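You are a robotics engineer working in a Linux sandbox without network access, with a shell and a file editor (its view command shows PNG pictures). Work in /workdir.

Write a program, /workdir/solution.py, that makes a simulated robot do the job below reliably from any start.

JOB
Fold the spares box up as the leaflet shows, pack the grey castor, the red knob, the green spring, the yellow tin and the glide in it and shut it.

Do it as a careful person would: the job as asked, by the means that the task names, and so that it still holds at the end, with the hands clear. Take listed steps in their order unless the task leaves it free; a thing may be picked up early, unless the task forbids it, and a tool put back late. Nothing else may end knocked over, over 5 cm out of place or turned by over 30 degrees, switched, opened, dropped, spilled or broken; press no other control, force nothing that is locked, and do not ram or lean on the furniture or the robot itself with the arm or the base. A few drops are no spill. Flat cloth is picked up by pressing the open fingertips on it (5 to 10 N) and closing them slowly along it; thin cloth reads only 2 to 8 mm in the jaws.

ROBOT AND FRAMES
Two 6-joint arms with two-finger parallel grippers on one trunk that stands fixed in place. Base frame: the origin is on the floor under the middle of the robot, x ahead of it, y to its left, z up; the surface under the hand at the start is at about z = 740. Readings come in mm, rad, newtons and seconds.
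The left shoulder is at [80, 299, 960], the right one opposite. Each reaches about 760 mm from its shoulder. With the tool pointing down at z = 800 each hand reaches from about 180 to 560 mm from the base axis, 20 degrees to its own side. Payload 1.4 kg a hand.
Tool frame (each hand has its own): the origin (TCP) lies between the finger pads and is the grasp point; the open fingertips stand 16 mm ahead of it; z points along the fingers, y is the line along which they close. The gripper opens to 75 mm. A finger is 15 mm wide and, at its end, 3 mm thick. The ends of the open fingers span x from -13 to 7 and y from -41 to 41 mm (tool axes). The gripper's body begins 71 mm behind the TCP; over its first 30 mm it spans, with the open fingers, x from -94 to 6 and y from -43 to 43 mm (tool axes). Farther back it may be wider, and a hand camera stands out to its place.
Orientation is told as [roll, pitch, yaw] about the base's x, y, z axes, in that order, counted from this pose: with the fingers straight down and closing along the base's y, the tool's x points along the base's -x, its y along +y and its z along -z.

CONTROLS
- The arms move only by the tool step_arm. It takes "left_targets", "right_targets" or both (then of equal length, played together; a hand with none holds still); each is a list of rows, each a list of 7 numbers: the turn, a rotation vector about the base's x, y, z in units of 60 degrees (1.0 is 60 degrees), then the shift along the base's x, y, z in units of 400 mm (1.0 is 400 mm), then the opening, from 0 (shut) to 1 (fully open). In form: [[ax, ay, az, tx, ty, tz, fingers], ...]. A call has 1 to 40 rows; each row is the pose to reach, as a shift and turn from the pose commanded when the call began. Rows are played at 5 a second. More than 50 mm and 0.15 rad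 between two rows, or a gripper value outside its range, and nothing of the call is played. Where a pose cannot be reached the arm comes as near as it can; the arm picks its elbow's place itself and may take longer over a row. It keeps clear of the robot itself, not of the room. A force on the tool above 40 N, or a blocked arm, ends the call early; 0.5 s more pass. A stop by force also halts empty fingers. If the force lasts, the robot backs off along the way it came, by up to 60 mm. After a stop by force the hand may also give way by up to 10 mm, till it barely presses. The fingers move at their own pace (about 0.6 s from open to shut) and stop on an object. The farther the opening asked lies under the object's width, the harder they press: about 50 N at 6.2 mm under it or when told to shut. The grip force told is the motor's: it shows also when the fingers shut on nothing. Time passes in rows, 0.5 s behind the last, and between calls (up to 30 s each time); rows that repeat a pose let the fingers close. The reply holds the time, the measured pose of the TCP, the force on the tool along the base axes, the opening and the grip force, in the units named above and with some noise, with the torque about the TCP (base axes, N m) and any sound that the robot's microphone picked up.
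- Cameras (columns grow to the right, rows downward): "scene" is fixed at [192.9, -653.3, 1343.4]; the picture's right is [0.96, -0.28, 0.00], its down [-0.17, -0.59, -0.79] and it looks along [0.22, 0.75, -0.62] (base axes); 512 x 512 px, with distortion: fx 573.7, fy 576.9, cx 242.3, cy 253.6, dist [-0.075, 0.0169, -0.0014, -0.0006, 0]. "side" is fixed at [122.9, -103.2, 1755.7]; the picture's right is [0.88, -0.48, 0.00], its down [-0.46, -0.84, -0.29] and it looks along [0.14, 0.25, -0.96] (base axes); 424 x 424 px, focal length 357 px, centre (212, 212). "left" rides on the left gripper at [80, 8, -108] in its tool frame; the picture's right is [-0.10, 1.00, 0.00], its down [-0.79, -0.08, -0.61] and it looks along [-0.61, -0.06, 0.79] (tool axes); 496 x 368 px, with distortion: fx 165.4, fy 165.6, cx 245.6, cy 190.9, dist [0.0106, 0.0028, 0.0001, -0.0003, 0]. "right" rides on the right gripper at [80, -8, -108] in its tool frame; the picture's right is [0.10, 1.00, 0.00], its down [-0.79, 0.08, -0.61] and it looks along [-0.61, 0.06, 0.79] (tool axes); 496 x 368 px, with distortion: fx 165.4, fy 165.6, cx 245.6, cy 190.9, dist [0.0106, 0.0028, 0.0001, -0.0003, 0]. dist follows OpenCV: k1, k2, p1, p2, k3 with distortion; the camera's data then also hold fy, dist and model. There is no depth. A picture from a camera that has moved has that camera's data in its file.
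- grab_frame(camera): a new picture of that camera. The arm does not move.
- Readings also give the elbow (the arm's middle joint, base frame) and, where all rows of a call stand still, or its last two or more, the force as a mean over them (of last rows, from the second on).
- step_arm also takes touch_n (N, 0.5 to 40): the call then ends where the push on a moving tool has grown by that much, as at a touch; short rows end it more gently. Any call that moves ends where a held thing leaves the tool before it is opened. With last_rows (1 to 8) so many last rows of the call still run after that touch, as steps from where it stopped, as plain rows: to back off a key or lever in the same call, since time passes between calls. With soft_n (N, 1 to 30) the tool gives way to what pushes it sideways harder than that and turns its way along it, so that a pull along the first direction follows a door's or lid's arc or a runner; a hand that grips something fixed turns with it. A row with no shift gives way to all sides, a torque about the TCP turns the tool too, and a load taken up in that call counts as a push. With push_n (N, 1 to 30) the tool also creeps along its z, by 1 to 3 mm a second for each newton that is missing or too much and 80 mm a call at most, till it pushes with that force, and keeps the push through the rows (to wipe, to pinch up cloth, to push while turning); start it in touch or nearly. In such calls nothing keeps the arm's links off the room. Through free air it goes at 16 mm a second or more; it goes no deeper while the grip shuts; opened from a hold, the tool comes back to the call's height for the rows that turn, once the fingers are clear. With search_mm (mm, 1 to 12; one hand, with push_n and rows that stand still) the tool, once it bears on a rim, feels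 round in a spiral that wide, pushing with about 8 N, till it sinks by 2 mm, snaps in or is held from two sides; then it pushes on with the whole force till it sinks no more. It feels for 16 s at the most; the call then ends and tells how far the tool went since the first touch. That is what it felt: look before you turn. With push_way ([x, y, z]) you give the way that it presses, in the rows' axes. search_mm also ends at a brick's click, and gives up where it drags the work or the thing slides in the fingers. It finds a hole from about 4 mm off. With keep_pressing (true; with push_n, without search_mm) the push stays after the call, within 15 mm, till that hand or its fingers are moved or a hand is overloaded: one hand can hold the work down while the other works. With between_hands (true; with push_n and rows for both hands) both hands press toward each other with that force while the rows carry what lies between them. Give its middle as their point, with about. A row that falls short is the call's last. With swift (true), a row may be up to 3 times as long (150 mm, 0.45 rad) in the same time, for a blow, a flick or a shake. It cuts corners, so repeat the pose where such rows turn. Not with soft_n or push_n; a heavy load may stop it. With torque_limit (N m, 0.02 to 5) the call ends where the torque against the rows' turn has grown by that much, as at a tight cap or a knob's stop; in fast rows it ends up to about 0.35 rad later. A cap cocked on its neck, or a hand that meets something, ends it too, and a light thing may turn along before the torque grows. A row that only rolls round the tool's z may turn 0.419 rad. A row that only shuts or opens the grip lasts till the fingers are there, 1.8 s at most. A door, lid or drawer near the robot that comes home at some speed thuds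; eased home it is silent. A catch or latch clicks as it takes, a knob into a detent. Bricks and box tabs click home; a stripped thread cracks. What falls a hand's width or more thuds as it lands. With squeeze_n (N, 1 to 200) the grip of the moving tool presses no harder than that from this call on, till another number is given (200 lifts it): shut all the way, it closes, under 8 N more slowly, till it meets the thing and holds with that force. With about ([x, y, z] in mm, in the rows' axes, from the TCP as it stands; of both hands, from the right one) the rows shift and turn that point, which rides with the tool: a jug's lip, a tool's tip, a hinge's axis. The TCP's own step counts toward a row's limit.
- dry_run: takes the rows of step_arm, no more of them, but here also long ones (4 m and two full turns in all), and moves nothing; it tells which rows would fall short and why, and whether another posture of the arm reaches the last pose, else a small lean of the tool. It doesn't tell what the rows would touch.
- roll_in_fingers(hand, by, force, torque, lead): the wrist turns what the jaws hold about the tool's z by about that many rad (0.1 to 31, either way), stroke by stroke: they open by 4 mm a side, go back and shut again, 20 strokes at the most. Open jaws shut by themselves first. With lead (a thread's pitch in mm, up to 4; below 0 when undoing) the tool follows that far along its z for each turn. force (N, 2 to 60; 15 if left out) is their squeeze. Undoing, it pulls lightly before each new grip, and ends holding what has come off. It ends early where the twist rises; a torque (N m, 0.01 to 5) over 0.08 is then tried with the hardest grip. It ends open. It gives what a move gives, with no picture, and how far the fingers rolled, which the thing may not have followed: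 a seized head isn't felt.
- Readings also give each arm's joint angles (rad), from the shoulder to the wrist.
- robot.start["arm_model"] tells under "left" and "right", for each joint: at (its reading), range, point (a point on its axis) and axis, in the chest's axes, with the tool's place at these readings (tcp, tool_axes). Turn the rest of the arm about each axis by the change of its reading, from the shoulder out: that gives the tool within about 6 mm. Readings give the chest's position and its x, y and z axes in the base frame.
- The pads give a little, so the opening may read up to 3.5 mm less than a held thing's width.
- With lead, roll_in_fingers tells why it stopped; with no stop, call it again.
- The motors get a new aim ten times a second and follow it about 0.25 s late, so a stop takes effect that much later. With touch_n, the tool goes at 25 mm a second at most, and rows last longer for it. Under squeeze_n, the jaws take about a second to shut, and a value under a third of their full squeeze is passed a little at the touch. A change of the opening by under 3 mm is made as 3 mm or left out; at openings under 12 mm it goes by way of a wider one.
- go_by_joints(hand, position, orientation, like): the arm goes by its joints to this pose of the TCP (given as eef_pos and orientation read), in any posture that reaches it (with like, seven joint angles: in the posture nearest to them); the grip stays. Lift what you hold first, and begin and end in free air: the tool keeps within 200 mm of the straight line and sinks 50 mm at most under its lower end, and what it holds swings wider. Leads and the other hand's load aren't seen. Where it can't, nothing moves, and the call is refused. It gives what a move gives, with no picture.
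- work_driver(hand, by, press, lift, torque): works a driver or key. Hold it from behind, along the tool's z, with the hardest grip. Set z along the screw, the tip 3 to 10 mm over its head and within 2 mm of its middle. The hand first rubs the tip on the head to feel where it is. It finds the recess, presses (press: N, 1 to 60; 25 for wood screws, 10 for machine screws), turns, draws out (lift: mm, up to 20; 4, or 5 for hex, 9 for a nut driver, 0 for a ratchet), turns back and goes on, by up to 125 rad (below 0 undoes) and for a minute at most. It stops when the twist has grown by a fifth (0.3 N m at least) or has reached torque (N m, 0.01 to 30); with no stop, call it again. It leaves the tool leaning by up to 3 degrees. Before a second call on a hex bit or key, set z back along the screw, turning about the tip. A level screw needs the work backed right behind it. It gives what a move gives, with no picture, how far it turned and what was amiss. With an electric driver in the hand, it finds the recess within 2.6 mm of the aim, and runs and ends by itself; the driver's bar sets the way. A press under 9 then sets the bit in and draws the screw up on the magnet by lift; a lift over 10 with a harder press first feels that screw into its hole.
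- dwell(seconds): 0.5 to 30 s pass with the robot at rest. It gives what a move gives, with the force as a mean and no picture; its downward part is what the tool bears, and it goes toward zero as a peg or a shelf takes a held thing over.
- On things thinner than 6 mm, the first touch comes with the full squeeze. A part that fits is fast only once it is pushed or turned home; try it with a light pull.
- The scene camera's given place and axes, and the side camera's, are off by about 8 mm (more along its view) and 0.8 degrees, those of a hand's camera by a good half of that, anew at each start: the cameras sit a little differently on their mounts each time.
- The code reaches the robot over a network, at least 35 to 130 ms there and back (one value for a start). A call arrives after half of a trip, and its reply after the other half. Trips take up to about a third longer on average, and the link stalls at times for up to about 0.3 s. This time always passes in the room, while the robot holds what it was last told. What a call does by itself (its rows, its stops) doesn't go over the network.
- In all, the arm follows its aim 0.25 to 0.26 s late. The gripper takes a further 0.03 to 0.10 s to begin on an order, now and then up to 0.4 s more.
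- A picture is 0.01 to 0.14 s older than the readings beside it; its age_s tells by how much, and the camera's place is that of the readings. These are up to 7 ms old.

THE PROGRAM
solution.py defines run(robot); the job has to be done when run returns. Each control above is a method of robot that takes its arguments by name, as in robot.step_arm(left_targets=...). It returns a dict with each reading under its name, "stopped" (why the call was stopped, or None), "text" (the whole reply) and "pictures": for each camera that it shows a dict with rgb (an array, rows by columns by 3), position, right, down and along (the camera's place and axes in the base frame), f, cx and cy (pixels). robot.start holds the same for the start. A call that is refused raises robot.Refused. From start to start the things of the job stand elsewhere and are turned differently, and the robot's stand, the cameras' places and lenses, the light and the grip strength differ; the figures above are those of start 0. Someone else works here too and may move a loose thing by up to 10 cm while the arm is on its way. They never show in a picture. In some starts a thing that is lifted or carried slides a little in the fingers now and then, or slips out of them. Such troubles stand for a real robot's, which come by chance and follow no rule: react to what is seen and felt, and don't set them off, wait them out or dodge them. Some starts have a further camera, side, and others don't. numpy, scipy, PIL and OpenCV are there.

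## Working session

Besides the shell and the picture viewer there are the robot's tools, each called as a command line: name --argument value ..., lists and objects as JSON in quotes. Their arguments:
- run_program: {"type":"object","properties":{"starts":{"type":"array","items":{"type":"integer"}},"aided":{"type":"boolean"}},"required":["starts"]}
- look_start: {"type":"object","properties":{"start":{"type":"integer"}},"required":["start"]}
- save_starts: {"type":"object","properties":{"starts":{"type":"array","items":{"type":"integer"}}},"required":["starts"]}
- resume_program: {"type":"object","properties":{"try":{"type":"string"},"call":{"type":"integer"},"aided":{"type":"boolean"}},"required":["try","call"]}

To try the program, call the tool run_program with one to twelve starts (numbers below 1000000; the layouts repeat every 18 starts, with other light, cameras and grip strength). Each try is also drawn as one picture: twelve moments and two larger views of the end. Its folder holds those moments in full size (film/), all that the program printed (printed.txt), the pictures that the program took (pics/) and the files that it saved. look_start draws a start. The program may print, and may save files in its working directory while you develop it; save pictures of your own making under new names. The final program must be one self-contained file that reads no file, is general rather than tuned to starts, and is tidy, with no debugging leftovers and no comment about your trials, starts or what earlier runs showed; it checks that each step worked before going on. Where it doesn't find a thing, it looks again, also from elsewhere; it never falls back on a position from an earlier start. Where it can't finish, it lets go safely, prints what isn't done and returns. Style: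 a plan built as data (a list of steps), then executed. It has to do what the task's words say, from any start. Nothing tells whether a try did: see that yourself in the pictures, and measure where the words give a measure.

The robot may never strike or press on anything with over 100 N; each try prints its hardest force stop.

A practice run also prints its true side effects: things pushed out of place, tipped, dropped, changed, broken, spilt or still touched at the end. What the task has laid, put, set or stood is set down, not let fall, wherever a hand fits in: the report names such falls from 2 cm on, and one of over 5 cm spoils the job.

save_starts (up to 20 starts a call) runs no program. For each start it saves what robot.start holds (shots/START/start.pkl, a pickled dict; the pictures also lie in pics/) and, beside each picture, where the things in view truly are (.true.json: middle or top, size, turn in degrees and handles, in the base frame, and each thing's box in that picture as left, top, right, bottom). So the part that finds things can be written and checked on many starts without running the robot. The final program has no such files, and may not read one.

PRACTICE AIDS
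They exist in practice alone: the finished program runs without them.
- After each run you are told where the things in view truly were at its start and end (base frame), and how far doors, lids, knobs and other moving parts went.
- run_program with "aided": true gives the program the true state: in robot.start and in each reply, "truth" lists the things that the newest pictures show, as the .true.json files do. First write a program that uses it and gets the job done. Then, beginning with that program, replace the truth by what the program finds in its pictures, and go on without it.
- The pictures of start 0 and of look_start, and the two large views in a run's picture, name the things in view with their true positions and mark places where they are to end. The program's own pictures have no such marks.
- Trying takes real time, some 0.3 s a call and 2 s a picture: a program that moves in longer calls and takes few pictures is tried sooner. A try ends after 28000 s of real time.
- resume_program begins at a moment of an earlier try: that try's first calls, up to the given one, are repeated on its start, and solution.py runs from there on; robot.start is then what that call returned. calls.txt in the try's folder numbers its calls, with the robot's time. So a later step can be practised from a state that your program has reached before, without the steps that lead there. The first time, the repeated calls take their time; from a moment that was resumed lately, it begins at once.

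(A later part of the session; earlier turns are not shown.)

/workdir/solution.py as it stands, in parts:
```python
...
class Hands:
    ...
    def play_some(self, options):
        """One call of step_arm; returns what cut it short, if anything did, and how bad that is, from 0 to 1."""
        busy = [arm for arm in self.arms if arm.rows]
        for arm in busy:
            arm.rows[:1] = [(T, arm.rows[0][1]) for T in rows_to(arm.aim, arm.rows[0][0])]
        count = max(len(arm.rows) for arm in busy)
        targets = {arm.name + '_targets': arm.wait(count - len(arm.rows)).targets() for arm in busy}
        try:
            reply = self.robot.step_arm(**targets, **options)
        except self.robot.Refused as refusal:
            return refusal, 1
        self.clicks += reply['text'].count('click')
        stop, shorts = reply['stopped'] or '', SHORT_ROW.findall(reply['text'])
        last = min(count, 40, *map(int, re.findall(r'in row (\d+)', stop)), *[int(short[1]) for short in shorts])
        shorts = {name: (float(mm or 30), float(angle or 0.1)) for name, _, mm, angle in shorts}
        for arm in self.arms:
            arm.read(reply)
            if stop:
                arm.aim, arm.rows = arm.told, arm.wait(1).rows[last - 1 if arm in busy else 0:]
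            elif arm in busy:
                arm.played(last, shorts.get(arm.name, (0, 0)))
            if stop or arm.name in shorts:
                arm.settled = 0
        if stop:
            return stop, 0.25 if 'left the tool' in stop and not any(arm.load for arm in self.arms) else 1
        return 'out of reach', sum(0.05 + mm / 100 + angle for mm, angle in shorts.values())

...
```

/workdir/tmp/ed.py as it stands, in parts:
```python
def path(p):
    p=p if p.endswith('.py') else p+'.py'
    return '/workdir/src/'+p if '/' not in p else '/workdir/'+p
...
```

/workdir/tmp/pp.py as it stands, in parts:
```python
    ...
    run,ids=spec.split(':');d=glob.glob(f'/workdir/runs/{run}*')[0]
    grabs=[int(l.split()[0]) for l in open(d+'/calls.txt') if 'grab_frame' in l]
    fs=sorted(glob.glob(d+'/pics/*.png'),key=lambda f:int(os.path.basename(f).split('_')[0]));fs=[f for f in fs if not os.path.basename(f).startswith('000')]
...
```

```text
truly, at the start (base frame, mm): spares box middle [447.0, -7.0, 741.0], turned -8.0 degrees; grey castor middle [350.0, -300.0, 760.0], turned -85.0 degrees; spares box inside top [447.0, -6.0, 743.0], turned -8.0 degrees; red knob middle [505.0, -276.0, 756.0], turned -177.0 degrees; green spring middle [330.0, -375.0, 753.0], turned -130.0 degrees; yellow tin middle [299.0, 302.0, 751.0], turned 9.0 degrees; glide middle [272.0, 389.0, 760.0], turned 79.0 degrees; spares box left back ear middle [340.0, 112.0, 741.0], turned to 0.0 degrees (shut 90.0, open 0.0); spares box inner wall middle [423.0, -168.0, 741.0], turned to -0.0 degrees (shut 90.0, open 0.0); spares box left side middle [325.0, 11.0, 741.0], turned to 0.0 degrees (shut 90.0, open 0.0); grey castor wheels middle [327.0, -302.0, 760.0], turned to -0.0 degrees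 (shut 0.0, open 360.0); spares box wall top middle [427.0, -139.0, 741.0], turned to -0.0 degrees (shut 90.0, open 0.0); spares box left front ear middle [310.0, -91.0, 741.0], turned to -0.0 degrees (shut 90.0, open 0.0); spares box front wall middle [432.0, -110.0, 741.0], turned to -0.0 degrees (shut 90.0, open 0.0); spares box left lid wing middle [366.0, 211.0, 741.0], turned to 0.0 degrees (shut 90.0, open 0.0); spares box back wall middle [462.0, 95.0, 741.0], turned to -0.0 degrees (shut 90.0, open 0.0)
truly, at the end (base frame, mm): spares box middle [401.0, -29.0, 741.0], turned 7.0 degrees; grey castor middle [350.0, 8.0, 763.0], turned 32.0 degrees; spares box inside top [401.0, -27.0, 743.0], turned 7.0 degrees; red knob middle [399.0, -55.0, 759.0], turned 46.0 degrees; green spring middle [458.0, -52.0, 756.0], turned 47.0 degrees; yellow tin middle [431.0, 11.0, 754.0], turned 162.0 degrees; glide middle [350.0, -63.0, 763.0], turned 9.0 degrees; spares box left front ear middle [344.0, -110.0, 768.0], turned to 89.6 degrees (shut 90.0, open 0.0); spares box wall top middle [410.0, -102.0, 795.0], turned to 89.6 degrees (shut 90.0, open 0.0); spares box front wall middle [411.0, -105.0, 768.0], turned to 89.5 degrees (shut 90.0, open 0.0); spares box inner wall middle [410.0, -98.0, 768.0], turned to 89.6 degrees (shut 90.0, open 0.0); spares box lid flap middle [409.0, -94.0, 766.0], turned to 84.9 degrees (shut 90.0, open 0.0); spares box left side middle [305.0, -41.0, 768.0], turned to 89.7 degrees (shut 90.0, open 0.0); spares box right front ear middle [477.0, -94.0, 768.0], turned to 89.6 degrees (shut 90.0, open 0.0); spares box left lid wing middle [313.0, -35.0, 771.0], turned to 99.3 degrees (shut 90.0, open 0.0); spares box back wall middle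 [392.0, 48.0, 768.0], turned to 87.8 degrees (shut 90.0, open 0.0)
truly, parts that move: spares box left back ear turns from 90 (shut) to 0 (open) degrees: 0 at the start, -77.8 to 161.9 on the way, 89.5 at the end; spares box inner wall turns from 90 (shut) to 0 (open) degrees: -0 at the start, -0.7 to 110.5 on the way, 89.6 at the end; spares box left side turns from 90 (shut) to 0 (open) degrees: 0 at the start, 0 to 161 on the way, 89.7 at the end; grey castor wheels turns from 0 (shut) to 360 (open) degrees: -0 at the start, -0.4 to -0 on the way, -0.3 at the end; spares box wall top turns from 90 (shut) to 0 (open) degrees: -0 at the start, -0 to 98.2 on the way, 89.6 at the end; spares box left front ear turns from 90 (shut) to 0 (open) degrees: -0 at the start, -77.9 to 162.3 on the way, 89.6 at the end; spares box front wall turns from 90 (shut) to 0 (open) degrees: -0 at the start, -0.1 to 90.5 on the way, 89.5 at the end; spares box left lid wing turns from 90 (shut) to 0 (open) degrees: 0 at the start, 0 to 172 on the way, 99.3 at the end

start 122: the program ran to its end; ended at 1510 s after 636 calls; force stops 0; side effects: none; picture: runs/075_start122/film.png
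truly, at the start (base frame, mm): spares box middle [268.0, 21.0, 741.0], turned -162.0 degrees; grey castor middle [250.0, -400.0, 760.0], turned -85.0 degrees; spares box inside top [269.0, 20.0, 743.0], turned -162.0 degrees; red knob middle [434.0, -331.0, 756.0], turned -102.0 degrees; green spring middle [317.0, -380.0, 753.0], turned -16.0 degrees; yellow tin middle [531.0, 150.0, 751.0], turned -129.0 degrees; glide middle [439.0, 222.0, 760.0], turned -160.0 degrees; spares box lid flap middle [360.0, -259.0, 741.0], turned to 0.0 degrees (shut 90.0, open 0.0); spares box front wall middle [236.0, 120.0, 741.0], turned to -0.0 degrees (shut 90.0, open 0.0); spares box right lid wing middle [225.0, -208.0, 741.0], turned to 0.0 degrees (shut 90.0, open 0.0); spares box wall top middle [227.0, 148.0, 741.0], turned to -0.0 degrees (shut 90.0, open 0.0); spares box lid middle [331.0, -170.0, 741.0], turned to 0.0 degrees (shut 90.0, open 0.0); spares box left side middle [385.0, 60.0, 741.0], turned to 0.0 degrees (shut 90.0, open 0.0); spares box inner wall middle [218.0, 176.0, 741.0], turned to -0.0 degrees (shut 90.0, open 0.0); spares box left front ear middle [353.0, 157.0, 741.0], turned to -0.0 degrees (shut 90.0, open 0.0); grey castor wheels middle [227.0, -402.0, 760.0], turned to -0.0 degrees (shut 0.0, open 360.0)
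truly, at the end (base frame, mm): spares box middle [394.0, 44.0, 741.0], turned 179.0 degrees; grey castor middle [333.0, 14.0, 763.0], turned 110.0 degrees; spares box inside top [394.0, 42.0, 743.0], turned 179.0 degrees; yellow tin middle [425.0, 7.0, 754.0], turned 101.0 degrees; glide middle [336.0, 72.0, 763.0], turned 178.0 degrees; spares box wall top middle [395.0, 118.0, 795.0], turned to 89.9 degrees (shut 90.0, open 0.0); spares box front wall middle [395.0, 121.0, 768.0], turned to 89.5 degrees (shut 90.0, open 0.0); spares box inner wall middle [395.0, 114.0, 768.0], turned to 89.3 degrees (shut 90.0, open 0.0); spares box lid flap middle [395.0, 109.0, 766.0], turned to 84.9 degrees (shut 90.0, open 0.0); spares box left front ear middle [462.0, 117.0, 768.0], turned to 89.6 degrees (shut 90.0, open 0.0); spares box right side middle [298.0, 45.0, 768.0], turned to 90.2 degrees (shut 90.0, open 0.0); spares box right lid wing middle [303.0, 41.0, 771.0], turned to 93.3 degrees (shut 90.0, open 0.0); spares box lid middle [394.0, 37.0, 791.0], turned to 94.8 degrees (shut 90.0, open 0.0); spares box back wall middle [393.0, -34.0, 768.0], turned to 87.8 degrees (shut 90.0, open 0.0); grey castor wheels middle [355.0, 21.0, 763.0], turned to -0.4 degrees (shut 0.0, open 360.0); spares box left back ear middle [460.0, -30.0, 768.0], turned to 89.5 degrees (shut 90.0, open 0.0)
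truly, parts that move: spares box lid flap turns from 90 (shut) to 0 (open) degrees: 0 at the start, 0 to 126.4 on the way, 84.9 at the end; spares box front wall turns from 90 (shut) to 0 (open) degrees: -0 at the start, -0.1 to 90.5 on the way, 89.5 at the end; spares box right lid wing turns from 90 (shut) to 0 (open) degrees: 0 at the start, 0 to 172 on the way, 93.3 at the end; spares box wall top turns from 90 (shut) to 0 (open) degrees: -0 at the start, -0 to 97.7 on the way, 89.9 at the end; spares box lid turns from 90 (shut) to 0 (open) degrees: 0 at the start, -0.8 to 94.9 on the way, 94.8 at the end; spares box left side turns from 90 (shut) to 0 (open) degrees: 0 at the start, 0 to 160.4 on the way, 89.7 at the end; spares box inner wall turns from 90 (shut) to 0 (open) degrees: -0 at the start, -0.1 to 110.1 on the way, 89.3 at the end; spares box left front ear turns from 90 (shut) to 0 (open) degrees: -0 at the start, -74.7 to 159.4 on the way, 89.6 at the end

start 123: the program ran to its end; ended at 1667 s after 702 calls; force stops 0; side effects: none; picture: runs/075_start123/film.png
truly, at the start (base frame, mm): spares box middle [410.0, 18.0, 741.0], turned -3.0 degrees; grey castor middle [350.0, -250.0, 760.0], turned -85.0 degrees; spares box inside top [410.0, 20.0, 743.0], turned -3.0 degrees; red knob middle [559.0, -187.0, 756.0], turned -100.0 degrees; green spring middle [476.0, -321.0, 753.0], turned 34.0 degrees; yellow tin middle [597.0, 285.0, 751.0], turned 161.0 degrees; glide middle [469.0, 457.0, 760.0], turned -27.0 degrees; spares box left front ear middle [281.0, -77.0, 741.0], turned to -0.0 degrees (shut 90.0, open 0.0); grey castor wheels middle [327.0, -252.0, 760.0], turned to -0.0 degrees (shut 0.0, open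 360.0); spares box lid flap middle [426.0, 312.0, 741.0], turned to 0.0 degrees (shut 90.0, open 0.0); spares box left side middle [287.0, 25.0, 741.0], turned to 0.0 degrees (shut 90.0, open 0.0); spares box wall top middle [402.0, -115.0, 741.0], turned to -0.0 degrees (shut 90.0, open 0.0); spares box inner wall middle [401.0, -144.0, 741.0], turned to -0.0 degrees (shut 90.0, open 0.0); spares box front wall middle [404.0, -85.0, 741.0], turned to -0.0 degrees (shut 90.0, open 0.0); spares box left lid wing middle [309.0, 229.0, 741.0], turned to 0.0 degrees (shut 90.0, open 0.0); spares box left back ear middle [293.0, 127.0, 741.0], turned to 0.0 degrees (shut 90.0, open 0.0)
truly, at the end (base frame, mm): spares box middle [396.0, -29.0, 741.0], turned -7.0 degrees; grey castor middle [353.0, 13.0, 763.0], turned 28.0 degrees; spares box inside top [396.0, -27.0, 743.0], turned -7.0 degrees; red knob middle [385.0, -53.0, 759.0], turned -67.0 degrees; green spring middle [446.0, -67.0, 756.0], turned -97.0 degrees; spares box wall top middle [387.0, -102.0, 795.0], turned to 88.6 degrees (shut 90.0, open 0.0); spares box left front ear middle [320.0, -93.0, 768.0], turned to 89.6 degrees (shut 90.0, open 0.0); spares box front wall middle [386.0, -105.0, 768.0], turned to 89.5 degrees (shut 90.0, open 0.0); spares box inner wall middle [387.0, -98.0, 769.0], turned to 90.6 degrees (shut 90.0, open 0.0); spares box lid flap middle [388.0, -93.0, 766.0], turned to 84.9 degrees (shut 90.0, open 0.0); spares box right front ear middle [454.0, -110.0, 768.0], turned to 89.6 degrees (shut 90.0, open 0.0); spares box back wall middle [405.0, 48.0, 768.0], turned to 87.8 degrees (shut 90.0, open 0.0); spares box left side middle [300.0, -17.0, 768.0], turned to 89.7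 degrees (shut 90.0, open 0.0); spares box lid middle [397.0, -22.0, 791.0], turned to 94.9 degrees (shut 90.0, open 0.0); spares box left lid wing middle [305.0, -13.0, 771.0], turned to 89.6 degrees (shut 90.0, open 0.0); grey castor wheels middle [363.0, -7.0, 763.0], turned to 3.1 degrees (shut 0.0, open 360.0)
truly, parts that move: spares box left front ear turns from 90 (shut) to 0 (open) degrees: -0 at the start, -50.2 to 161.5 on the way, 89.6 at the end; grey castor wheels turns from 0 (shut) to 360 (open) degrees: -0 at the start, -0 to 3.9 on the way, 3.1 at the end; spares box lid flap turns from 90 (shut) to 0 (open) degrees: 0 at the start, 0 to 129 on the way, 84.9 at the end; spares box left side turns from 90 (shut) to 0 (open) degrees: 0 at the start, 0 to 153.4 on the way, 89.7 at the end; spares box wall top turns from 90 (shut) to 0 (open) degrees: -0 at the start, -0 to 97.9 on the way, 88.6 at the end; spares box inner wall turns from 90 (shut) to 0 (open) degrees: -0 at the start, -1 to 111.4 on the way, 90.6 at the end; spares box front wall turns from 90 (shut) to 0 (open) degrees: -0 at the start, -0.2 to 90.5 on the way, 89.5 at the end; spares box left lid wing turns from 90 (shut) to 0 (open) degrees: 0 at the start, 0 to 172 on the way, 89.6 at the end

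start 125: the program ran to its end; ended at 1450 s after 605 calls; force stops 0; side effects: none; picture: runs/075_start125/film.png
truly, at the start (base frame, mm): spares box middle [384.0, -124.0, 741.0], turned 17.0 degrees; grey castor middle [300.0, -350.0, 760.0], turned -85.0 degrees; spares box inside top [383.0, -123.0, 743.0], turned 17.0 degrees; red knob middle [384.0, -390.0, 756.0], turned 180.0 degrees; green spring middle [577.0, -247.0, 753.0], turned -83.0 degrees; yellow tin middle [255.0, 276.0, 751.0], turned 34.0 degrees; glide middle [413.0, 353.0, 760.0], turned -17.0 degrees; spares box left front ear middle [296.0, -259.0, 741.0], turned to -0.0 degrees (shut 90.0, open 0.0); spares box lid middle [325.0, 68.0, 741.0], turned to 0.0 degrees (shut 90.0, open 0.0); spares box left lid wing middle [216.0, 38.0, 741.0], turned to 0.0 degrees (shut 90.0, open 0.0); grey castor wheels middle [277.0, -352.0, 760.0], turned to -0.0 degrees (shut 0.0, open 360.0); spares box left side middle [266.0, -161.0, 741.0], turned to 0.0 degrees (shut 90.0, open 0.0); spares box lid flap middle [297.0, 157.0, 741.0], turned to 0.0 degrees (shut 90.0, open 0.0); spares box front wall middle [414.0, -223.0, 741.0], turned to -0.0 degrees (shut 90.0, open 0.0); spares box wall top middle [423.0, -252.0, 741.0], turned to -0.0 degrees (shut 90.0, open 0.0); spares box back wall middle [353.0, -26.0, 741.0], turned to -0.0 degrees (shut 90.0, open 0.0)
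truly, at the end (base frame, mm): spares box middle [396.0, -30.0, 741.0], turned 0.0 degrees; grey castor middle [349.0, 12.0, 763.0], turned 27.0 degrees; spares box inside top [396.0, -28.0, 743.0], turned 0.0 degrees; red knob middle [391.0, -57.0, 759.0], turned -60.0 degrees; green spring middle [448.0, -60.0, 756.0], turned -90.0 degrees; yellow tin middle [430.0, 8.0, 754.0], turned -15.0 degrees; glide middle [339.0, -58.0, 763.0], turned 42.0 degrees; spares box left front ear middle [329.0, -104.0, 768.0], turned to 89.6 degrees (shut 90.0, open 0.0); spares box wall top middle [396.0, -104.0, 795.0], turned to 89.6 degrees (shut 90.0, open 0.0); spares box front wall middle [396.0, -107.0, 768.0], turned to 89.5 degrees (shut 90.0, open 0.0); spares box inner wall middle [396.0, -100.0, 768.0], turned to 89.6 degrees (shut 90.0, open 0.0); spares box lid flap middle [396.0, -95.0, 766.0], turned to 84.9 degrees (shut 90.0, open 0.0); spares box right front ear middle [464.0, -103.0, 768.0], turned to 89.6 degrees (shut 90.0, open 0.0); spares box left back ear middle [328.0, 43.0, 768.0], turned to 89.5 degrees (shut 90.0, open 0.0); spares box back wall middle [395.0, 48.0, 768.0], turned to 87.8 degrees (shut 90.0, open 0.0); spares box left side middle [299.0, -31.0, 768.0], turned to 89.7 degrees (shut 90.0, open 0.0)
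truly, parts that move: spares box left front ear turns from 90 (shut) to 0 (open) degrees: -0 at the start, -39.6 to 162.6 on the way, 89.6 at the end; spares box lid turns from 90 (shut) to 0 (open) degrees: 0 at the start, -0.8 to 94.9 on the way, 94.8 at the end; spares box left lid wing turns from 90 (shut) to 0 (open) degrees: 0 at the start, 0 to 172 on the way, 90.4 at the end; grey castor wheels turns from 0 (shut) to 360 (open) degrees: -0 at the start, -1.3 to -0 on the way, -0.8 at the end; spares box left side turns from 90 (shut) to 0 (open) degrees: 0 at the start, 0 to 150.9 on the way, 89.7 at the end; spares box lid flap turns from 90 (shut) to 0 (open) degrees: 0 at the start, 0 to 130.5 on the way, 84.9 at the end; spares box front wall turns from 90 (shut) to 0 (open) degrees: -0 at the start, -0.1 to 90.5 on the way, 89.5 at the end; spares box wall top turns from 90 (shut) to 0 (open) degrees: -0 at the start, -0 to 97.7 on the way, 89.6 at the end
turn the four ears in: the box is not where it was
```

View /workdir/runs/075_start113/film.png

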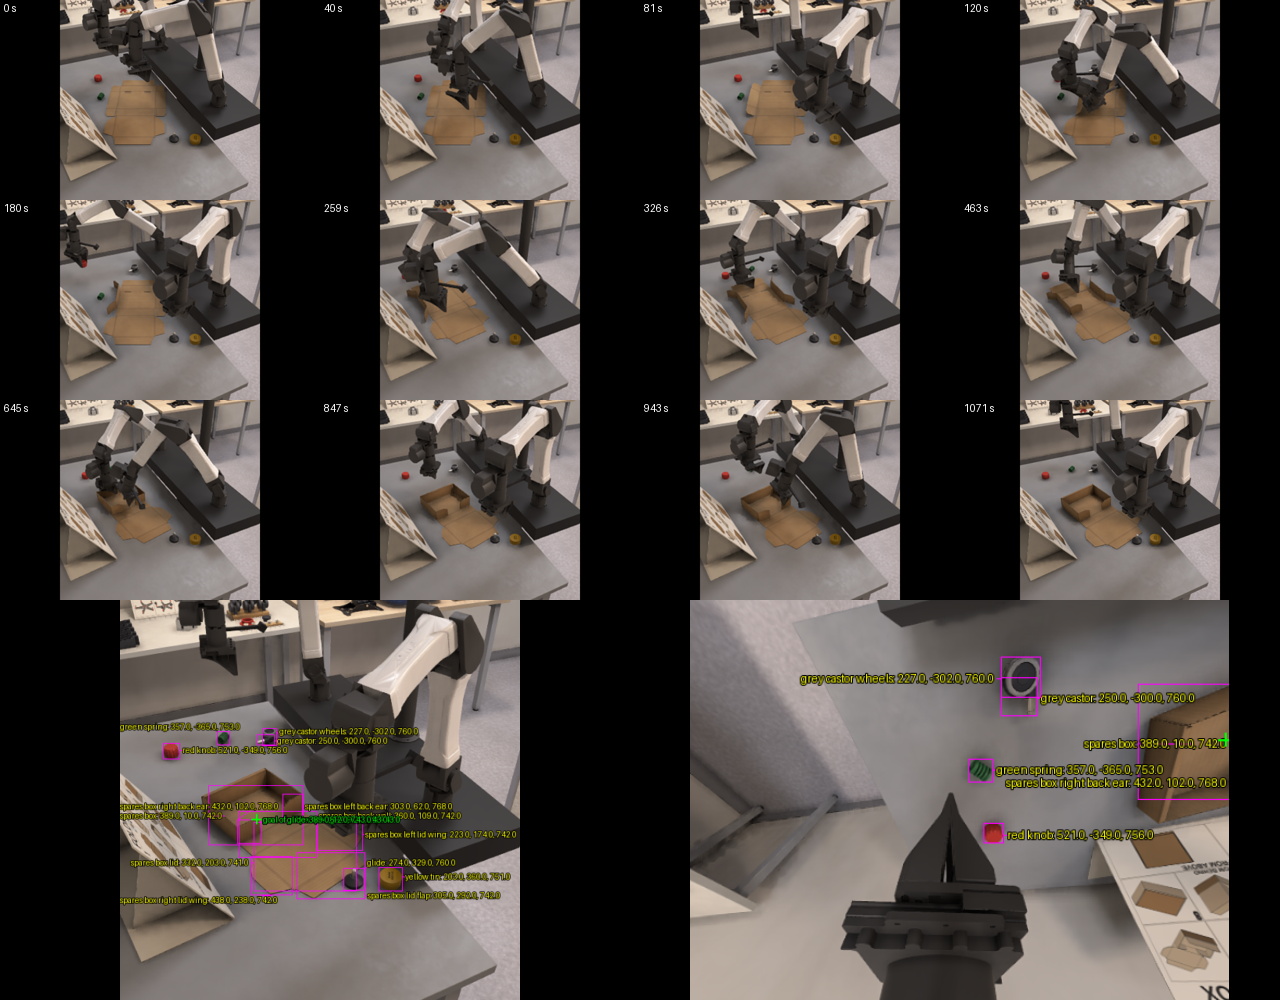

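```bash
cd /workdir; cp solution.py /tmp/solution_075.py; rm -rf /tmp/src_bak10; cp -r src /tmp/src_bak10; cat tmp/pp.py; awk '$1>=190' runs/075_start113/calls.txt | sed 's/ s / /; s/step_arm/m/; s/grab_frame/PIC/' | tr '\n' ';'; ls runs/075_start113/film; ls runs/075_start113/pics | grep png | tr '\n' ' ' | cut -c1-2500
```

```text
# pp.py RUN:call,call+RUN2:.. width cols [crop l,t,r,b]
import sys,glob,os,cv2,numpy as np
ims=[]
for spec in sys.argv[1].split('+'):
    run,ids=spec.split(':');d=glob.glob(f'/workdir/runs/{run}*')[0]
    grabs=[int(l.split()[0]) for l in open(d+'/calls.txt') if 'grab_frame' in l]
    fs=sorted(glob.glob(d+'/pics/*.png'),key=lambda f:int(os.path.basename(f).split('_')[0]));fs=[f for f in fs if not os.path.basename(f).startswith('000')]
    grabs=grabs[len(grabs)-len(fs):]
    for i in ids.split(','):
        k=int(np.argmin([abs(g-int(i)) for g in grabs]));im=cv2.imread(fs[k])
        if len(sys.argv)>4 and 'scene' in fs[k]:
            l,t,r,b=map(int,sys.argv[4].split(','));im=im[t:b,l:r]
        w=int(sys.argv[2]);h=int(w*.75);sc=min(w/im.shape[1],h/im.shape[0]);im=cv2.resize(im,None,fx=sc,fy=sc,interpolation=cv2.INTER_CUBIC)
        o=np.zeros((h,w,3),'u1');o[:im.shape[0],:im.shape[1]]=im[:h,:w]
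        cv2.putText(o,run[-2:]+' '+str(grabs[k]),(5,18),0,.6,(0,0,255),2);ims.append(o)
c=int(sys.argv[3])
while len(ims)%c: ims.append(0*ims[0])
cv2.imwrite('/workdir/tmp/m.jpg',np.vstack([np.hstack(ims[i:i+c]) for i in range(0,len(ims),c)]))
190 433.6 m;191 436.9 m;192 437.0 PIC;193 441.2 m;194 446.4 m;195 450.5 m;196 452.3 m;197 462.6 m;198 467.9 m;199 467.9 PIC;200 470.6 m;201 471.6 m;202 476.9 m;203 476.9 PIC;204 480.4 m;205 485.6 m;206 488.7 m;207 490.4 m;208 493.9 m;209 494.0 PIC;210 496.7 m;211 497.6 m;212 503.7 m;213 503.8 PIC;214 507.2 m;215 514.0 m;216 518.2 m;217 520.0 m;218 523.3 m;219 523.3 PIC;220 526.0 m;221 527.0 m;222 534.2 m;223 534.3 PIC;224 537.8 m;225 546.1 m;226 550.3 m;227 552.1 m;228 559.2 m;229 562.6 m;230 562.7 PIC;231 565.4 m;232 566.5 m;233 571.0 m;234 571.0 PIC;235 574.5 m;236 579.7 m;237 582.7 m;238 584.5 m;239 589.6 m;240 589.7 PIC;241 592.4 m;242 593.3 m;243 595.3 m;244 595.4 PIC;245 598.9 m;246 605.7 m;247 609.8 m;248 611.6 m;249 616.4 m;250 616.4 PIC;251 619.1 m;252 620.1 m;253 622.5 m;254 622.6 PIC;255 631.3 m;256 633.5 m;257 635.3 m;258 636.6 m;259 638.0 m;260 640.1 m;261 641.7 m;262 642.7 m;263 643.7 m;264 644.6 m;265 648.0 m;266 649.6 m;267 650.5 m;268 651.5 m;269 652.5 m;270 653.3 m;271 654.7 m;272 656.7 m;273 658.5 m;274 659.6 m;275 660.8 m;276 666.7 m;277 671.0 m;278 678.3 m;279 678.3 PIC;280 684.6 m;281 689.6 m;282 689.6 PIC;283 692.3 m;284 692.4 PIC;285 695.2 m;286 696.2 m;287 699.6 m;288 699.7 PIC;289 704.7 m;290 706.7 m;291 708.9 m;292 711.0 m;293 713.2 m;294 715.0 m;295 717.0 m;296 718.2 m;297 719.4 m;298 722.8 m;299 727.3 m;300 731.7 m;301 731.8 PIC;302 735.2 m;303 743.3 m;304 743.3 PIC;305 747.6 m;306 747.7 PIC;307 750.5 m;308 751.6 m;309 756.4 m;310 756.4 PIC;311 761.5 m;312 763.5 m;313 765.6 m;314 767.8 m;315 770.0 m;316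 772.0 m;317 774.0 m;318 775.1 m;319 776.3 m;320 779.3 m;321 783.2 m;322 788.2 m;323 788.3 PIC;324 792.3 m;325 796.7 m;326 796.7 PIC;327 803.3 m;328 803.3 PIC;329 806.0 m;330 807.0 m;331 811.2 m;332 811.3 PIC;333 816.4 m;334 817.9 m;335 819.5 m;336 821.5 m;337 823.3 m;338 824.5 m;339 825.7 m;340 830.2 m;341 834.0 m;342 838.3 m;343 838.4 PIC;344 841.6 m;345 846.6 m;346 846.7 PIC;347 853.0 m;348 860.2 m;349 860.2 PIC;350 863.0 m;351 863.9 m;352 868.5 m;353 868.5 PIC;354 873.8 m;355 875.7 m;356 877.9 m;357 880.1 m;358 882.3 m;359 884.3 m;360 886.3 m;361 887.8 m;362 889.0 m;363 895.2 m;364 899.7 m;365 904.8 m;366 904.8 PIC;367 908.9 m;368 913.1 m;369 913.2 PIC;370 916.4 m;371 916.4 PIC;372 919.1 m;373 920.1 m;374 923.8 m;375 923.9 PIC;376 928.9 m;377 930.9 m;378 933.0 m;379 935.2 m;380 937.4 m;381 939.0 m;382 941.0 m;383 943.0 m;384 944.1 m;385 949.6 m;386 954.2 m;387 957.9 m;388 958.0 PIC;389 960.6 m;390 968.8 m;391 968.8 PIC;392 974.7 m;393 974.7 PIC;394 977.4 m;395 978.4 m;396 983.2 m;397 983.3 PIC;398 988.5 m;399 990.3 m;400 991.3 m;401 992.6 m;402 994.8 m;403 996.4 m;404 997.4 m;405 998.3 m;406 999.3 m;407 1000.9 m;408 1002.9 m;409 1004.7 m;410 1008.6 m;411 1012.1 m;412 1012.2 PIC;413 1016.2 m;414 1018.2 m;415 1019.8 m;416 1019.9 PIC;417 1023.6 m;418 1025.6 m;419 1034.7 m;420 1037.5 m;421 1037.6 PIC;422 1041.3 m;423 1043.3 m;424 1048.7 m;425 1048.7 PIC;426 1054.4 m;427 1059.1 m;428 1059.2 PIC;429 1060.9 m;430 1062.1 m;431 1063.3 m;432 1064.5 m;433 1065.7 m;434 1069.5 m;435 1070.5 m;00_0s.png
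01_40s.png
02_81s.png
03_120s.png
04_180s.png
05_259s.png
06_326s.png
07_463s.png
08_645s.png
09_847s.png
10_943s.png
11_1071s.png
000_left.png 000_right.png 000_scene.png 000_side.png 004_left.png 005_right.png 009_left.png 010_right.png 014_left.png 015_right.png 019_left.png 020_right.png 024_left.png 025_right.png 029_left.png 030_right.png 034_right.png 042_right.png 047_left.png 050_left.png 055_right.png 084_left.png 090_right.png 093_right.png 095_right.png 101_right.png 104_right.png 107_right.png 109_right.png 115_right.png 118_right.png 120_right.png 125_right.png 127_right.png 134_right.png 138_left.png 140_right.png 145_left.png 173_left.png 177_right.png 179_right.png 186_right.png 189_left.png 192_right.png 197_left.png 204_right.png 209_left.png 219_right.png 222_left.png 224_right.png 229_left.png 237_right.png 241_left.png 248_right.png 252_left.png 259_left.png 263_right.png 271_left.png 275_right.png 282_left.png 286_right.png 293_left.png 297_right.png 323_right.png 327_left.png 329_left.png 333_right.png 347_left.png 350_right.png 352_left.png 356_right.png 370_right.png 373_left.png 376_left.png 380_right.png 391_left.png 395_right.png 398_left.png 402_right.png 416_right.png 419_left.png 421_left.png 425_right.png 439_left.png 442_right.png 444_left.png 448_right.png 464_right.png 468_right.png 473_right.png 478_right.png 481_left.png 
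```

```bash
cd /workdir; python3 tmp/pp.py 075_start113:254,279,282,288,301,304,323,326,343,346,366,369,388,391,397,412,416,421,425,428 400 4
```

```text
(no output)
```

View /workdir/tmp/m.jpg

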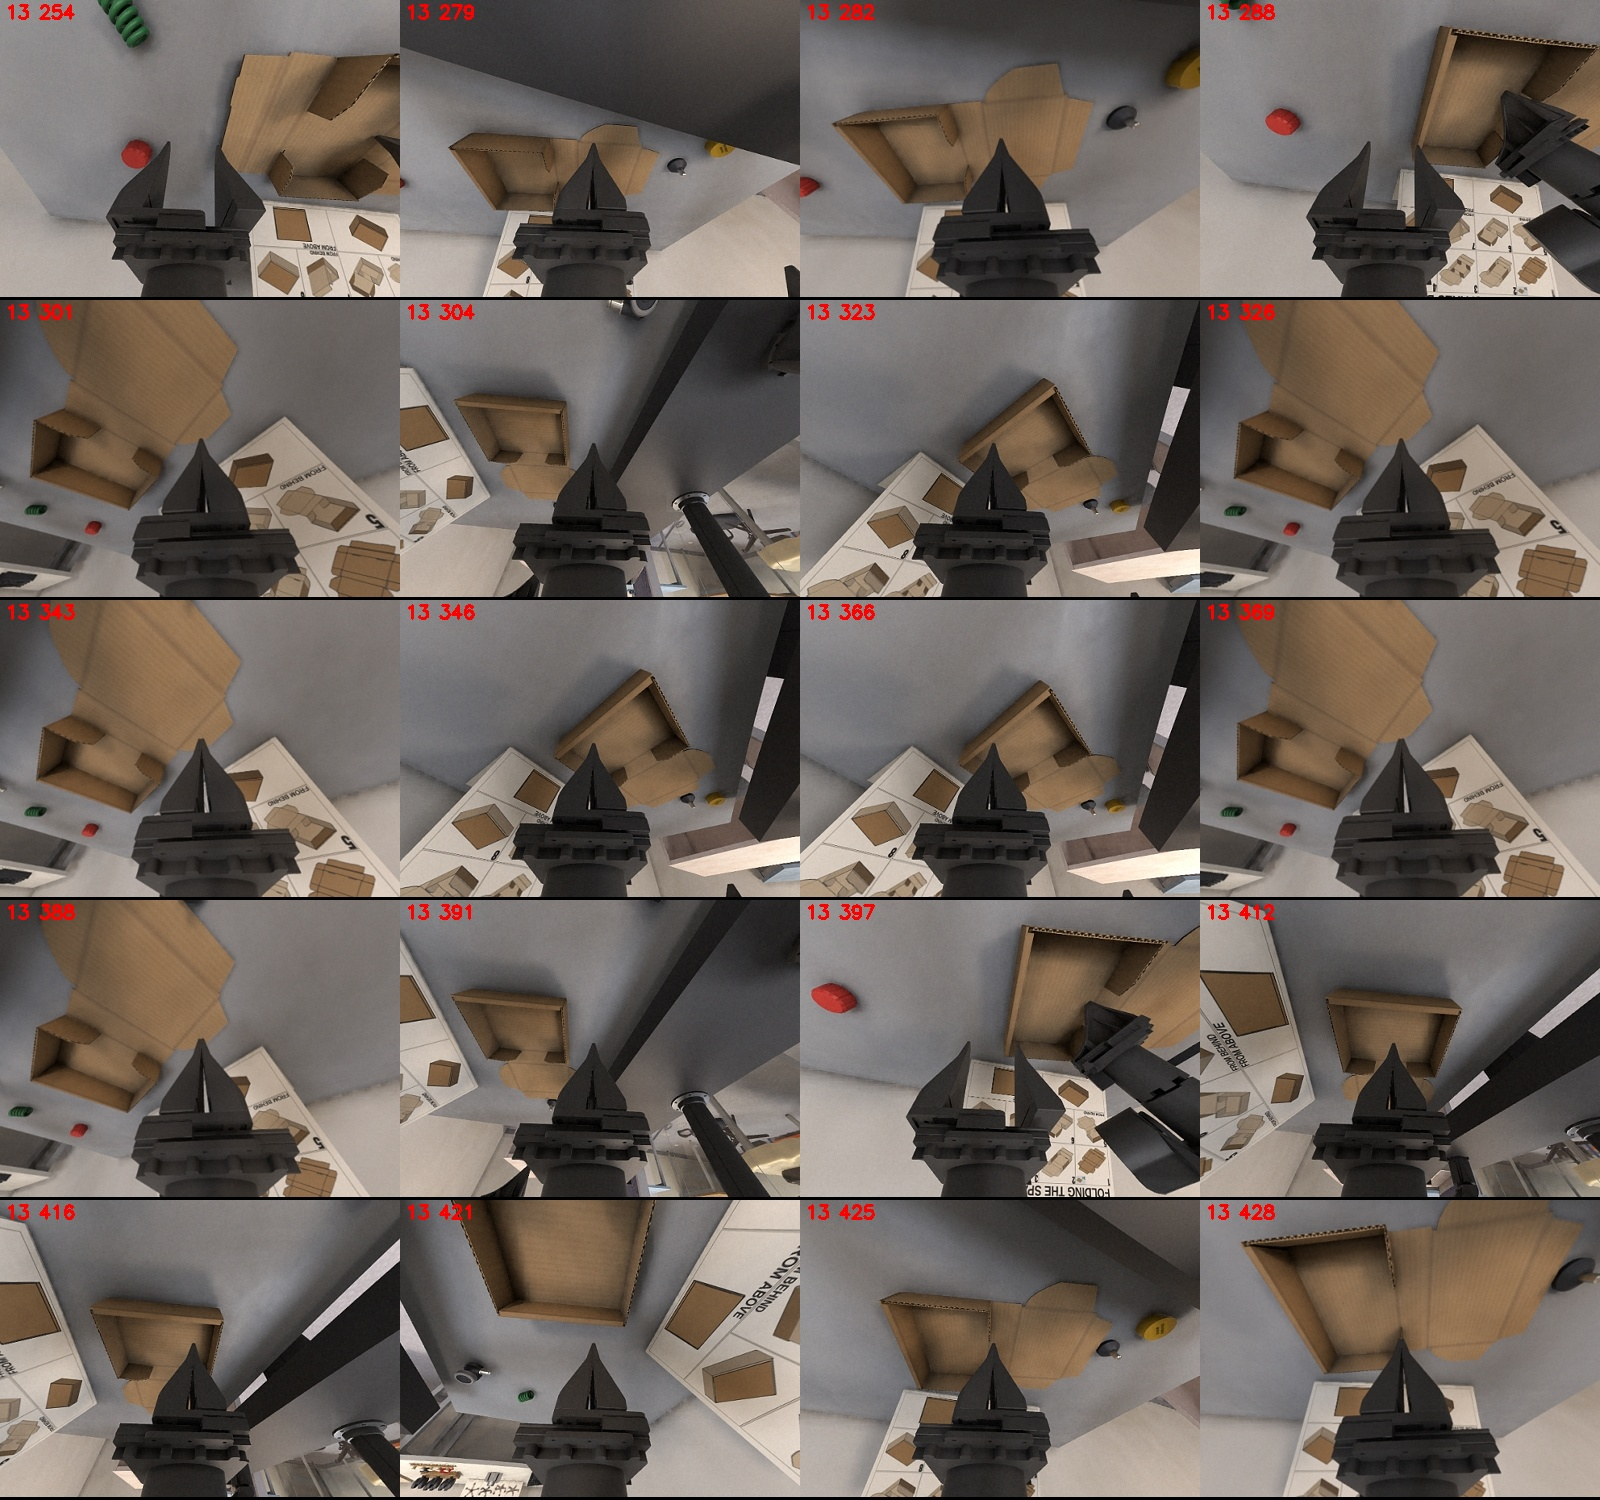

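```bash
cd /workdir; cat > tmp/ends.py <<'E'
# ends.py RUN : for each start, the program's picture before shutting and its last picture
import sys,glob,os,cv2,numpy as np
ims=[]
for d in sorted(glob.glob(f'/workdir/runs/{sys.argv[1]}_*')):
    calls=[l.split() for l in open(d+'/calls.txt')]
    grabs=[int(c[0]) for c in calls if c[3]=='grab_frame']
    fs=sorted(glob.glob(d+'/pics/*.png'),key=lambda f:int(os.path.basename(f).split('_')[0]));fs=[f for f in fs if not os.path.basename(f).startswith('000')]
    def score(f):
        im=cv2.imread(f).astype(int);b,g,r=np.moveaxis(im,-1,0)
        return min(((r>1.9*g)&(r>70)).sum(),((g>1.4*r)&(g>35)).sum(),((g>2.6*b)&(g>.68*r)&(r>90)).sum())
    cand=[f for f in fs[-12:] if score(f)>25]
    row=[cv2.imread(cand[-1] if cand else fs[-8])[:280,50:450],cv2.resize(cv2.imread(sorted(glob.glob(d+'/film/*.png'))[-1]),None,fx=1,fy=1)]
    a=row[0];b=row[1];h=b.shape[0];b=cv2.resize(b[int(h*.25):int(h*.85),int(h*.1):int(h*.7)],(280,280),interpolation=cv2.INTER_CUBIC)
    o=np.hstack([cv2.resize(a,(320,224)),cv2.resize(b,(224,224))]);cv2.putText(o,d.split('start')[1],(5,18),0,.6,(0,0,255),2);ims.append(o)
while len(ims)%3: ims.append(0*ims[0])
cv2.imwrite('/workdir/tmp/m.jpg',np.vstack([np.hstack(ims[i:i+3]) for i in range(0,len(ims),3)]))
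E
python3 tmp/ends.py 075; grep -h -B4 -A1 '!! stopped' runs/07[24]_*/log.txt | cut -c1-260 | head -120
```

```text
396 pick left wing 402,25,6:7.3 405,-15,0:3.7 405,-15,7:6.7 405,25,0:4.1 39s
396 choose cracking 0.42 left [-217.    1.    0.   37.] None 0.1s
399   fit True [399] 0.89 d [ 0.2 -0.1  0. ]
400 touch [-69 217   5] plan [-67 217   3] w74.8 [ 0  0 -8] F [ -1  -2 -14] 
401 !! stopped in row 5 (left hand): the force on the tool passed its limit at 40 N (the readings ('left', array([0, 1, 2]), [0.15, 0.39, 0.0, 2.38, 0.35, 1.56, 1.59])
401 TROUBLE a move was cut short: stopped in row 5 (left hand): the force on the t ['stand_up:52', 'crack:70', 'play:78']
--
366 pick left wing 398,-9,-5:5.1 398,-9,-5:3.1 1s
366 choose cracking 0.19 left [-217.    1.    0.   47.] None 0.1s
368   fit True [368] 0.93 d [ 0.2 -0.1 -0. ]
369 touch [-70 219   4] plan [-67 217   3] w74.8 [ 0  0 -8] F [  0   0 -15] 
370 !! stopped in row 4 (left hand): the force on the tool passed its limit at 40 N (the readings ('left', array([0, 0, 2]), [0.18, 0.34, 0.0, 2.48, 0.3, 1.6, 1.68])
370 TROUBLE a move was cut short: stopped in row 4 (left hand): the force on the t ['stand_up:52', 'crack:70', 'play:78']
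--
597   score 0.79
597   sight grey castor 0.0 [ 282 -304]/10 true [ 277 -302  760]/5 tilt 90
598 down [-167 -273    7] plan [-164 -273    9] w74.5 [0 0 0] F [-2  0  0] 
599   load 41.5
600 !! stopped in row 3 (right hand): the held thing left the tool; the commanded pose is now the ('left', array([ 0, -1,  1]), [-0.38, 0.07, 0.0, 1.9, 1.16, 1.62, -0.11]) ('right', array([ 0, -1,  0]), [-0.13, 0.11, 0.0, 2.51, 0.59, 1.68, 1.75])
600 TROUBLE a move was cut short: stopped in row 3 (right hand): the held thing le ['put_in:132', 'pack:413', 'carry:346', 'bear:365', 'play:78']
--
417 choose folding_over 3.51 left [-197.3   90.   -12.    20. ] [  0. 142.  90. -20.  28.] 0.5s
419   fit True [419] 0.94 d [-0.1  0.2 -0. ]
420 hold [ -4 139   9] plan [  0 142   6] w0.0 [  0   0 -11] F [ -4  -1 -14] 
423   fit True [423] 0.81 d [ 2.2 -1.4 -0. ]
424 !! stopped in row 7 (left hand): the force on the tool passed its limit at 40 N (the readings ('left', array([1, 0, 0]), [0.72, 0.21, 0.0, 2.7, -0.09, 1.45, -0.85])
424 TROUBLE a move was cut short: stopped in row 7 (left hand): the force on the t ['stand_up:54', 'fold_over:181', 'slip_under:160', 'play:78']
--
839   fit False [839] 0.38 d [0. 0. 0.]
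839   score 0.65
839   sight glide 1.2 [286 313]/0 true [280 314 760]/131 tilt 0
840 down [-118  368   19] plan [-112  368   21] w45.6 [0 0 0] F [ 0 -1 -1] 
841 !! stopped in row 5 (left hand): the held thing left the tool; the commanded pose is now the  ('left', array([ 0,  0, -1]), [-0.13, 0.22, 0.0, 2.49, 0.51, 1.24, -1.5])
842   load 9.9
--
545   fit True [545] 0.80 d [0. 0. 0.]
545   score 0.77
545   sight grey castor 1.2 [ 278 -402]/10 true [ 277 -402  760]/5 tilt 90
546 down [-177 -370    8] plan [-175 -369    9] w74.9 [0 0 0] F [ 0  0 -1] 
547 !! stopped in row 6 (right hand): the held thing left the tool; the commanded pose is now the ('left', array([ 0, -1, -1]), [-0.36, 0.1, 0.0, 1.85, 1.21, 1.62, -0.13]) ('right', array([0, 0, 1]), [-0.58, 0.3, 0.0, 2.46, 0.36, 1.66, 1.38])
548   load 0.4
--
252 hold [-6 46  8] plan [ 0 40  5] w0.0 [  0   0 -11] F [  5  -5 -22] 
256   fit True [256] 0.92 d [-0.9  2.   0.4]
257 ear [ 114 -108   33] plan [ 118 -109   33] w3.6 [0 0 0] F [ 0  0 -2] 
258 ear [ 58 -71  42] plan [ 56 -73  33] w2.6 [0 2 0] F [ 4  6 -3] 
259 !! stopped in row 9 (left hand): the force on the tool passed its limit at 40 N (the readings ('left', array([0, 0, 2]), [0.55, 0.54, 0.0, 2.16, 0.13, 1.23, -1.52])
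259 TROUBLE a move was cut short: stopped in row 9 (left hand): the force on the t ['turn_ears_in:82', 'turn_ear:87', 'turn_ear:230', 'play:78']
--
86   fit True [86] 0.95 d [ 0.1  0.1 -0. ]
86   score 0.69
86   sight glide 1.2 [549 262]/0 true [546 264 760]/-6 tilt 0
87 down [ 11 402  22] plan [ 10 401  21] w45.8 [0 0 0] F [ 1  0 -2] 
88 !! stopped in row 1 (left hand): the held thing left the tool; the commanded pose is now the  ('left', array([ 0,  0, -1]), [0.02, 1.0, 0.0, 1.14, 1.0, 1.66, 1.76])
89   load 9.9
--
180 hold [-7 -3  9] plan [0 0 6] w0.0 [  0   0 -11] F [  0   4 -17] 
183   fit True [183] 0.96 d [ 1.3 -0.7 -0.1]
184 ear [ 99 112  35] plan [105 113  33] w2.0 [0 0 0] F [ 1  0 -3] 
185 ear [56 73 34] plan [56 73 33] w3.5 [ 0 -2  0] F [ 5 -9  0] 
186 !! stopped in row 9 (right hand): the force on the tool passed its limit at 40 N (the reading ('right', array([ 1, -1,  0]), [0.35, 0.75, 0.0, 1.97, 0.18, 1.08, 1.39])
186 TROUBLE a move was cut short: stopped in row 9 (right hand): the force on the  ['turn_ears_in:82', 'turn_ear:87', 'turn_ear:230', 'play:78']
--
291 hold [-5 57  8] plan [ 0 55  6] w0.0 [  0   0 -11] F [  2  -3 -14] 
294   fit True [294] 0.91 d [-0.2  2.8 -0.3]
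298 *over [  0 -62  57] plan [  0 -60  63] w52.2 [ 0  0 -4] F [ 0  0 -5] 405 -41 -4.0 front=90 inner=14 Lbe=88 Lfe=90 Lside=89 Rbe=84 Rfe=96 Rside=88 top=79
301 *sunk [  0 -62  30] plan [  0 -60  39] w52.2 [ 0  0 -7] F [-1  1 -5] 405 -41 -4.0 front=90 inner=30 Lbe=88 Lfe=90 Lside=90 Rbe=84 Rfe=93 top=98
303 !! stopped in row 4 (right hand): the held thing left the tool; the commanded pose is now the ('left', array([0, 0, 0]), [0.42, 0.86, 0.0, 1.7, 0.39, 1.04, 1.2]) ('right', array([ 0,  1, -1]), [0.49, 0.84, 0.0, 1.54, 0.76, 1.59, 0.59])
306 *sunk [ -3 -62   5] plan [  0 -61   6] w36.8 [ 0  0 -8] F [  3   3 -10] 404 -41 -5.0 front=89 inner=50 Lbe=88 Lfe=90 Lside=90 Rbe=84 Rfe=90 top=97
--
332 choose cracking 0.34 left [-217.    1.    0.   47.] None 0.1s
334   fit True [334] 0.96 d [-0.2 -0.9 -0. ]
335 touch [-70 222   3] plan [-67 217   3] w74.5 [ 0  0 -8] F [  3  -3 -24] 
336 gripped [-70 222   1] plan [-67 217   3] w66.1 [  4   0 -19] F [  9  -2 -29] 
337 !! stopped in row 12 (left hand): the force on the tool passed its limit at 56 N (the reading ('left', array([-6,  1,  4]), [0.19, 1.09, 0.0, 1.29, 1.55, 1.47, 1.58])
337 TROUBLE a move was cut short: stopped in row 12 (left hand): the force on the  ['stand_up:52', 'crack:76', 'play:78']
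--
363 choose cracking 0.04 left [217.   1.   0.  47.] None 0.1s
366   fit False [366] 0.32 d [0. 0. 0.]
367 touch [ 68 219   7] plan [ 67 217   3] w74.8 [ 0  0 -8] F [ -2   1 -16] 
368 gripped [ 65 218   7] plan [ 67 217   3] w67.3 [ -4   0 -19] F [ -5   1 -23] 
369 !! stopped in row 12 (left hand): the force on the tool passed its limit at 40 N (the reading ('left', array([0, 0, 3]), [0.4, 0.57, 0.0, 2.58, -0.92, 1.84, -1.34])
369 TROUBLE a move was cut short: stopped in row 12 (left hand): the force on the  ['stand_up:52', 'crack:76', 'play:78']
--
383 choose cracking 0.05 left [217.  -1.   0.  47.] None 0.1s
386   fit True [386] 0.81 d [ 0.1 -0.3 -0. ]
387 touch [ 59 214   3] plan [ 67 217   3] w75.1 [ 0  0 -8] F [  8  -3 -20] 
388 gripped [ 61 214   1] plan [ 67 217   3] w73.4 [ -4   0 -19] F [  0  -3 -30] 
389 !! stopped in row 7 (left hand): the force on the tool passed its limit at 45 N (the readings ('left', array([-1,  0,  2]), [0.08, 0.49, 0.0, 2.3, -0.12, 1.53, 1.59])
389 TROUBLE a move was cut short: stopped in row 7 (left hand): the force on the t ['stand_up:52', 'crack:76', 'play:78']
--
644   fit True [644] 0.80 d [0. 0. 0.]
644   score 0.78
644   sight grey castor 1.2 [ 279 -356]/10 true [ 277 -352  760]/5 tilt 90
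645 down [ -94 -382    8] plan [ -92 -380    9] w75.1 [0 0 0] F [ 0 -1 -2] 
646 !! stopped in row 3 (right hand): the held thing left the tool; the commanded pose is now the ('left', array([0, 0, 0]), [-0.39, 0.04, 0.0, 1.97, 1.1, 1.63, -0.14]) ('right', array([0, 0, 1]), [-0.37, 0.26, 0.0, 2.56, 0.34, 1.69, 1.57])
647   load 0.0
--
776   fit True [776] 0.80 d [0. 0. 0.]
776   score 0.75
776   sight glide 1.8 [564 331]/0 true [562 331 760]/164 tilt 0
777 down [163 319  22] plan [163 318  21] w45.8 [0 0 0] F [ 2  1 -2] 
778 !! stopped in row 3 (left hand): the held thing left the tool; the commanded pose is now the  ('left', array([0, 0, 0]), [-0.07, 0.9, 0.0, 1.34, 0.53, 1.54, -0.07])
779   load 10.1
--
594   fit True [594] 0.80 d [0. 0. 0.]
594   score 0.72
594   sight glide 1.2 [441 423]/0 true [435 421 760]/178 tilt 0
595 down [ 93 422  21] plan [ 91 426  21] w46.0 [0 0 0] F [ 0  1 -2] 
596 !! stopped in row 1 (left hand): the held thing left the tool; the commanded pose is now the  ('left', array([0, 0, 1]), [-0.3, 0.57, 0.0, 1.96, 0.25, 1.6, 0.06])
597   load 9.8
--
96 pick left side 385,-123,17:3.7 385,-123,17:3.7* 405,-15,0:4.9* 4s
96 choose cracking 0.65 right [30.6 -1.   0.  47. ] None 0.2s
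98   fit True [98] 0.98 d [-0.   0.4 -0. ]
99 touch [-81 -31   6] plan [-80 -31   3] w74.5 [ 0  0 -8] F [ -1   3 -18] 
100 !! stopped in row 6 (right hand): the force on the tool passed its limit at 40 N (the reading ('right', array([ 0, -1,  2]), [0.29, 0.33, 0.0, 2.49, 0.33, 1.55, 1.54])
100 TROUBLE a move was cut short: stopped in row 6 (right hand): the force on the  ['stand_up:52', 'crack:70', 'play:78']
--
298 hold [-8 56  7] plan [ 0 55  6] w0.0 [  0   0 -11] F [  3  -4 -16] 
```

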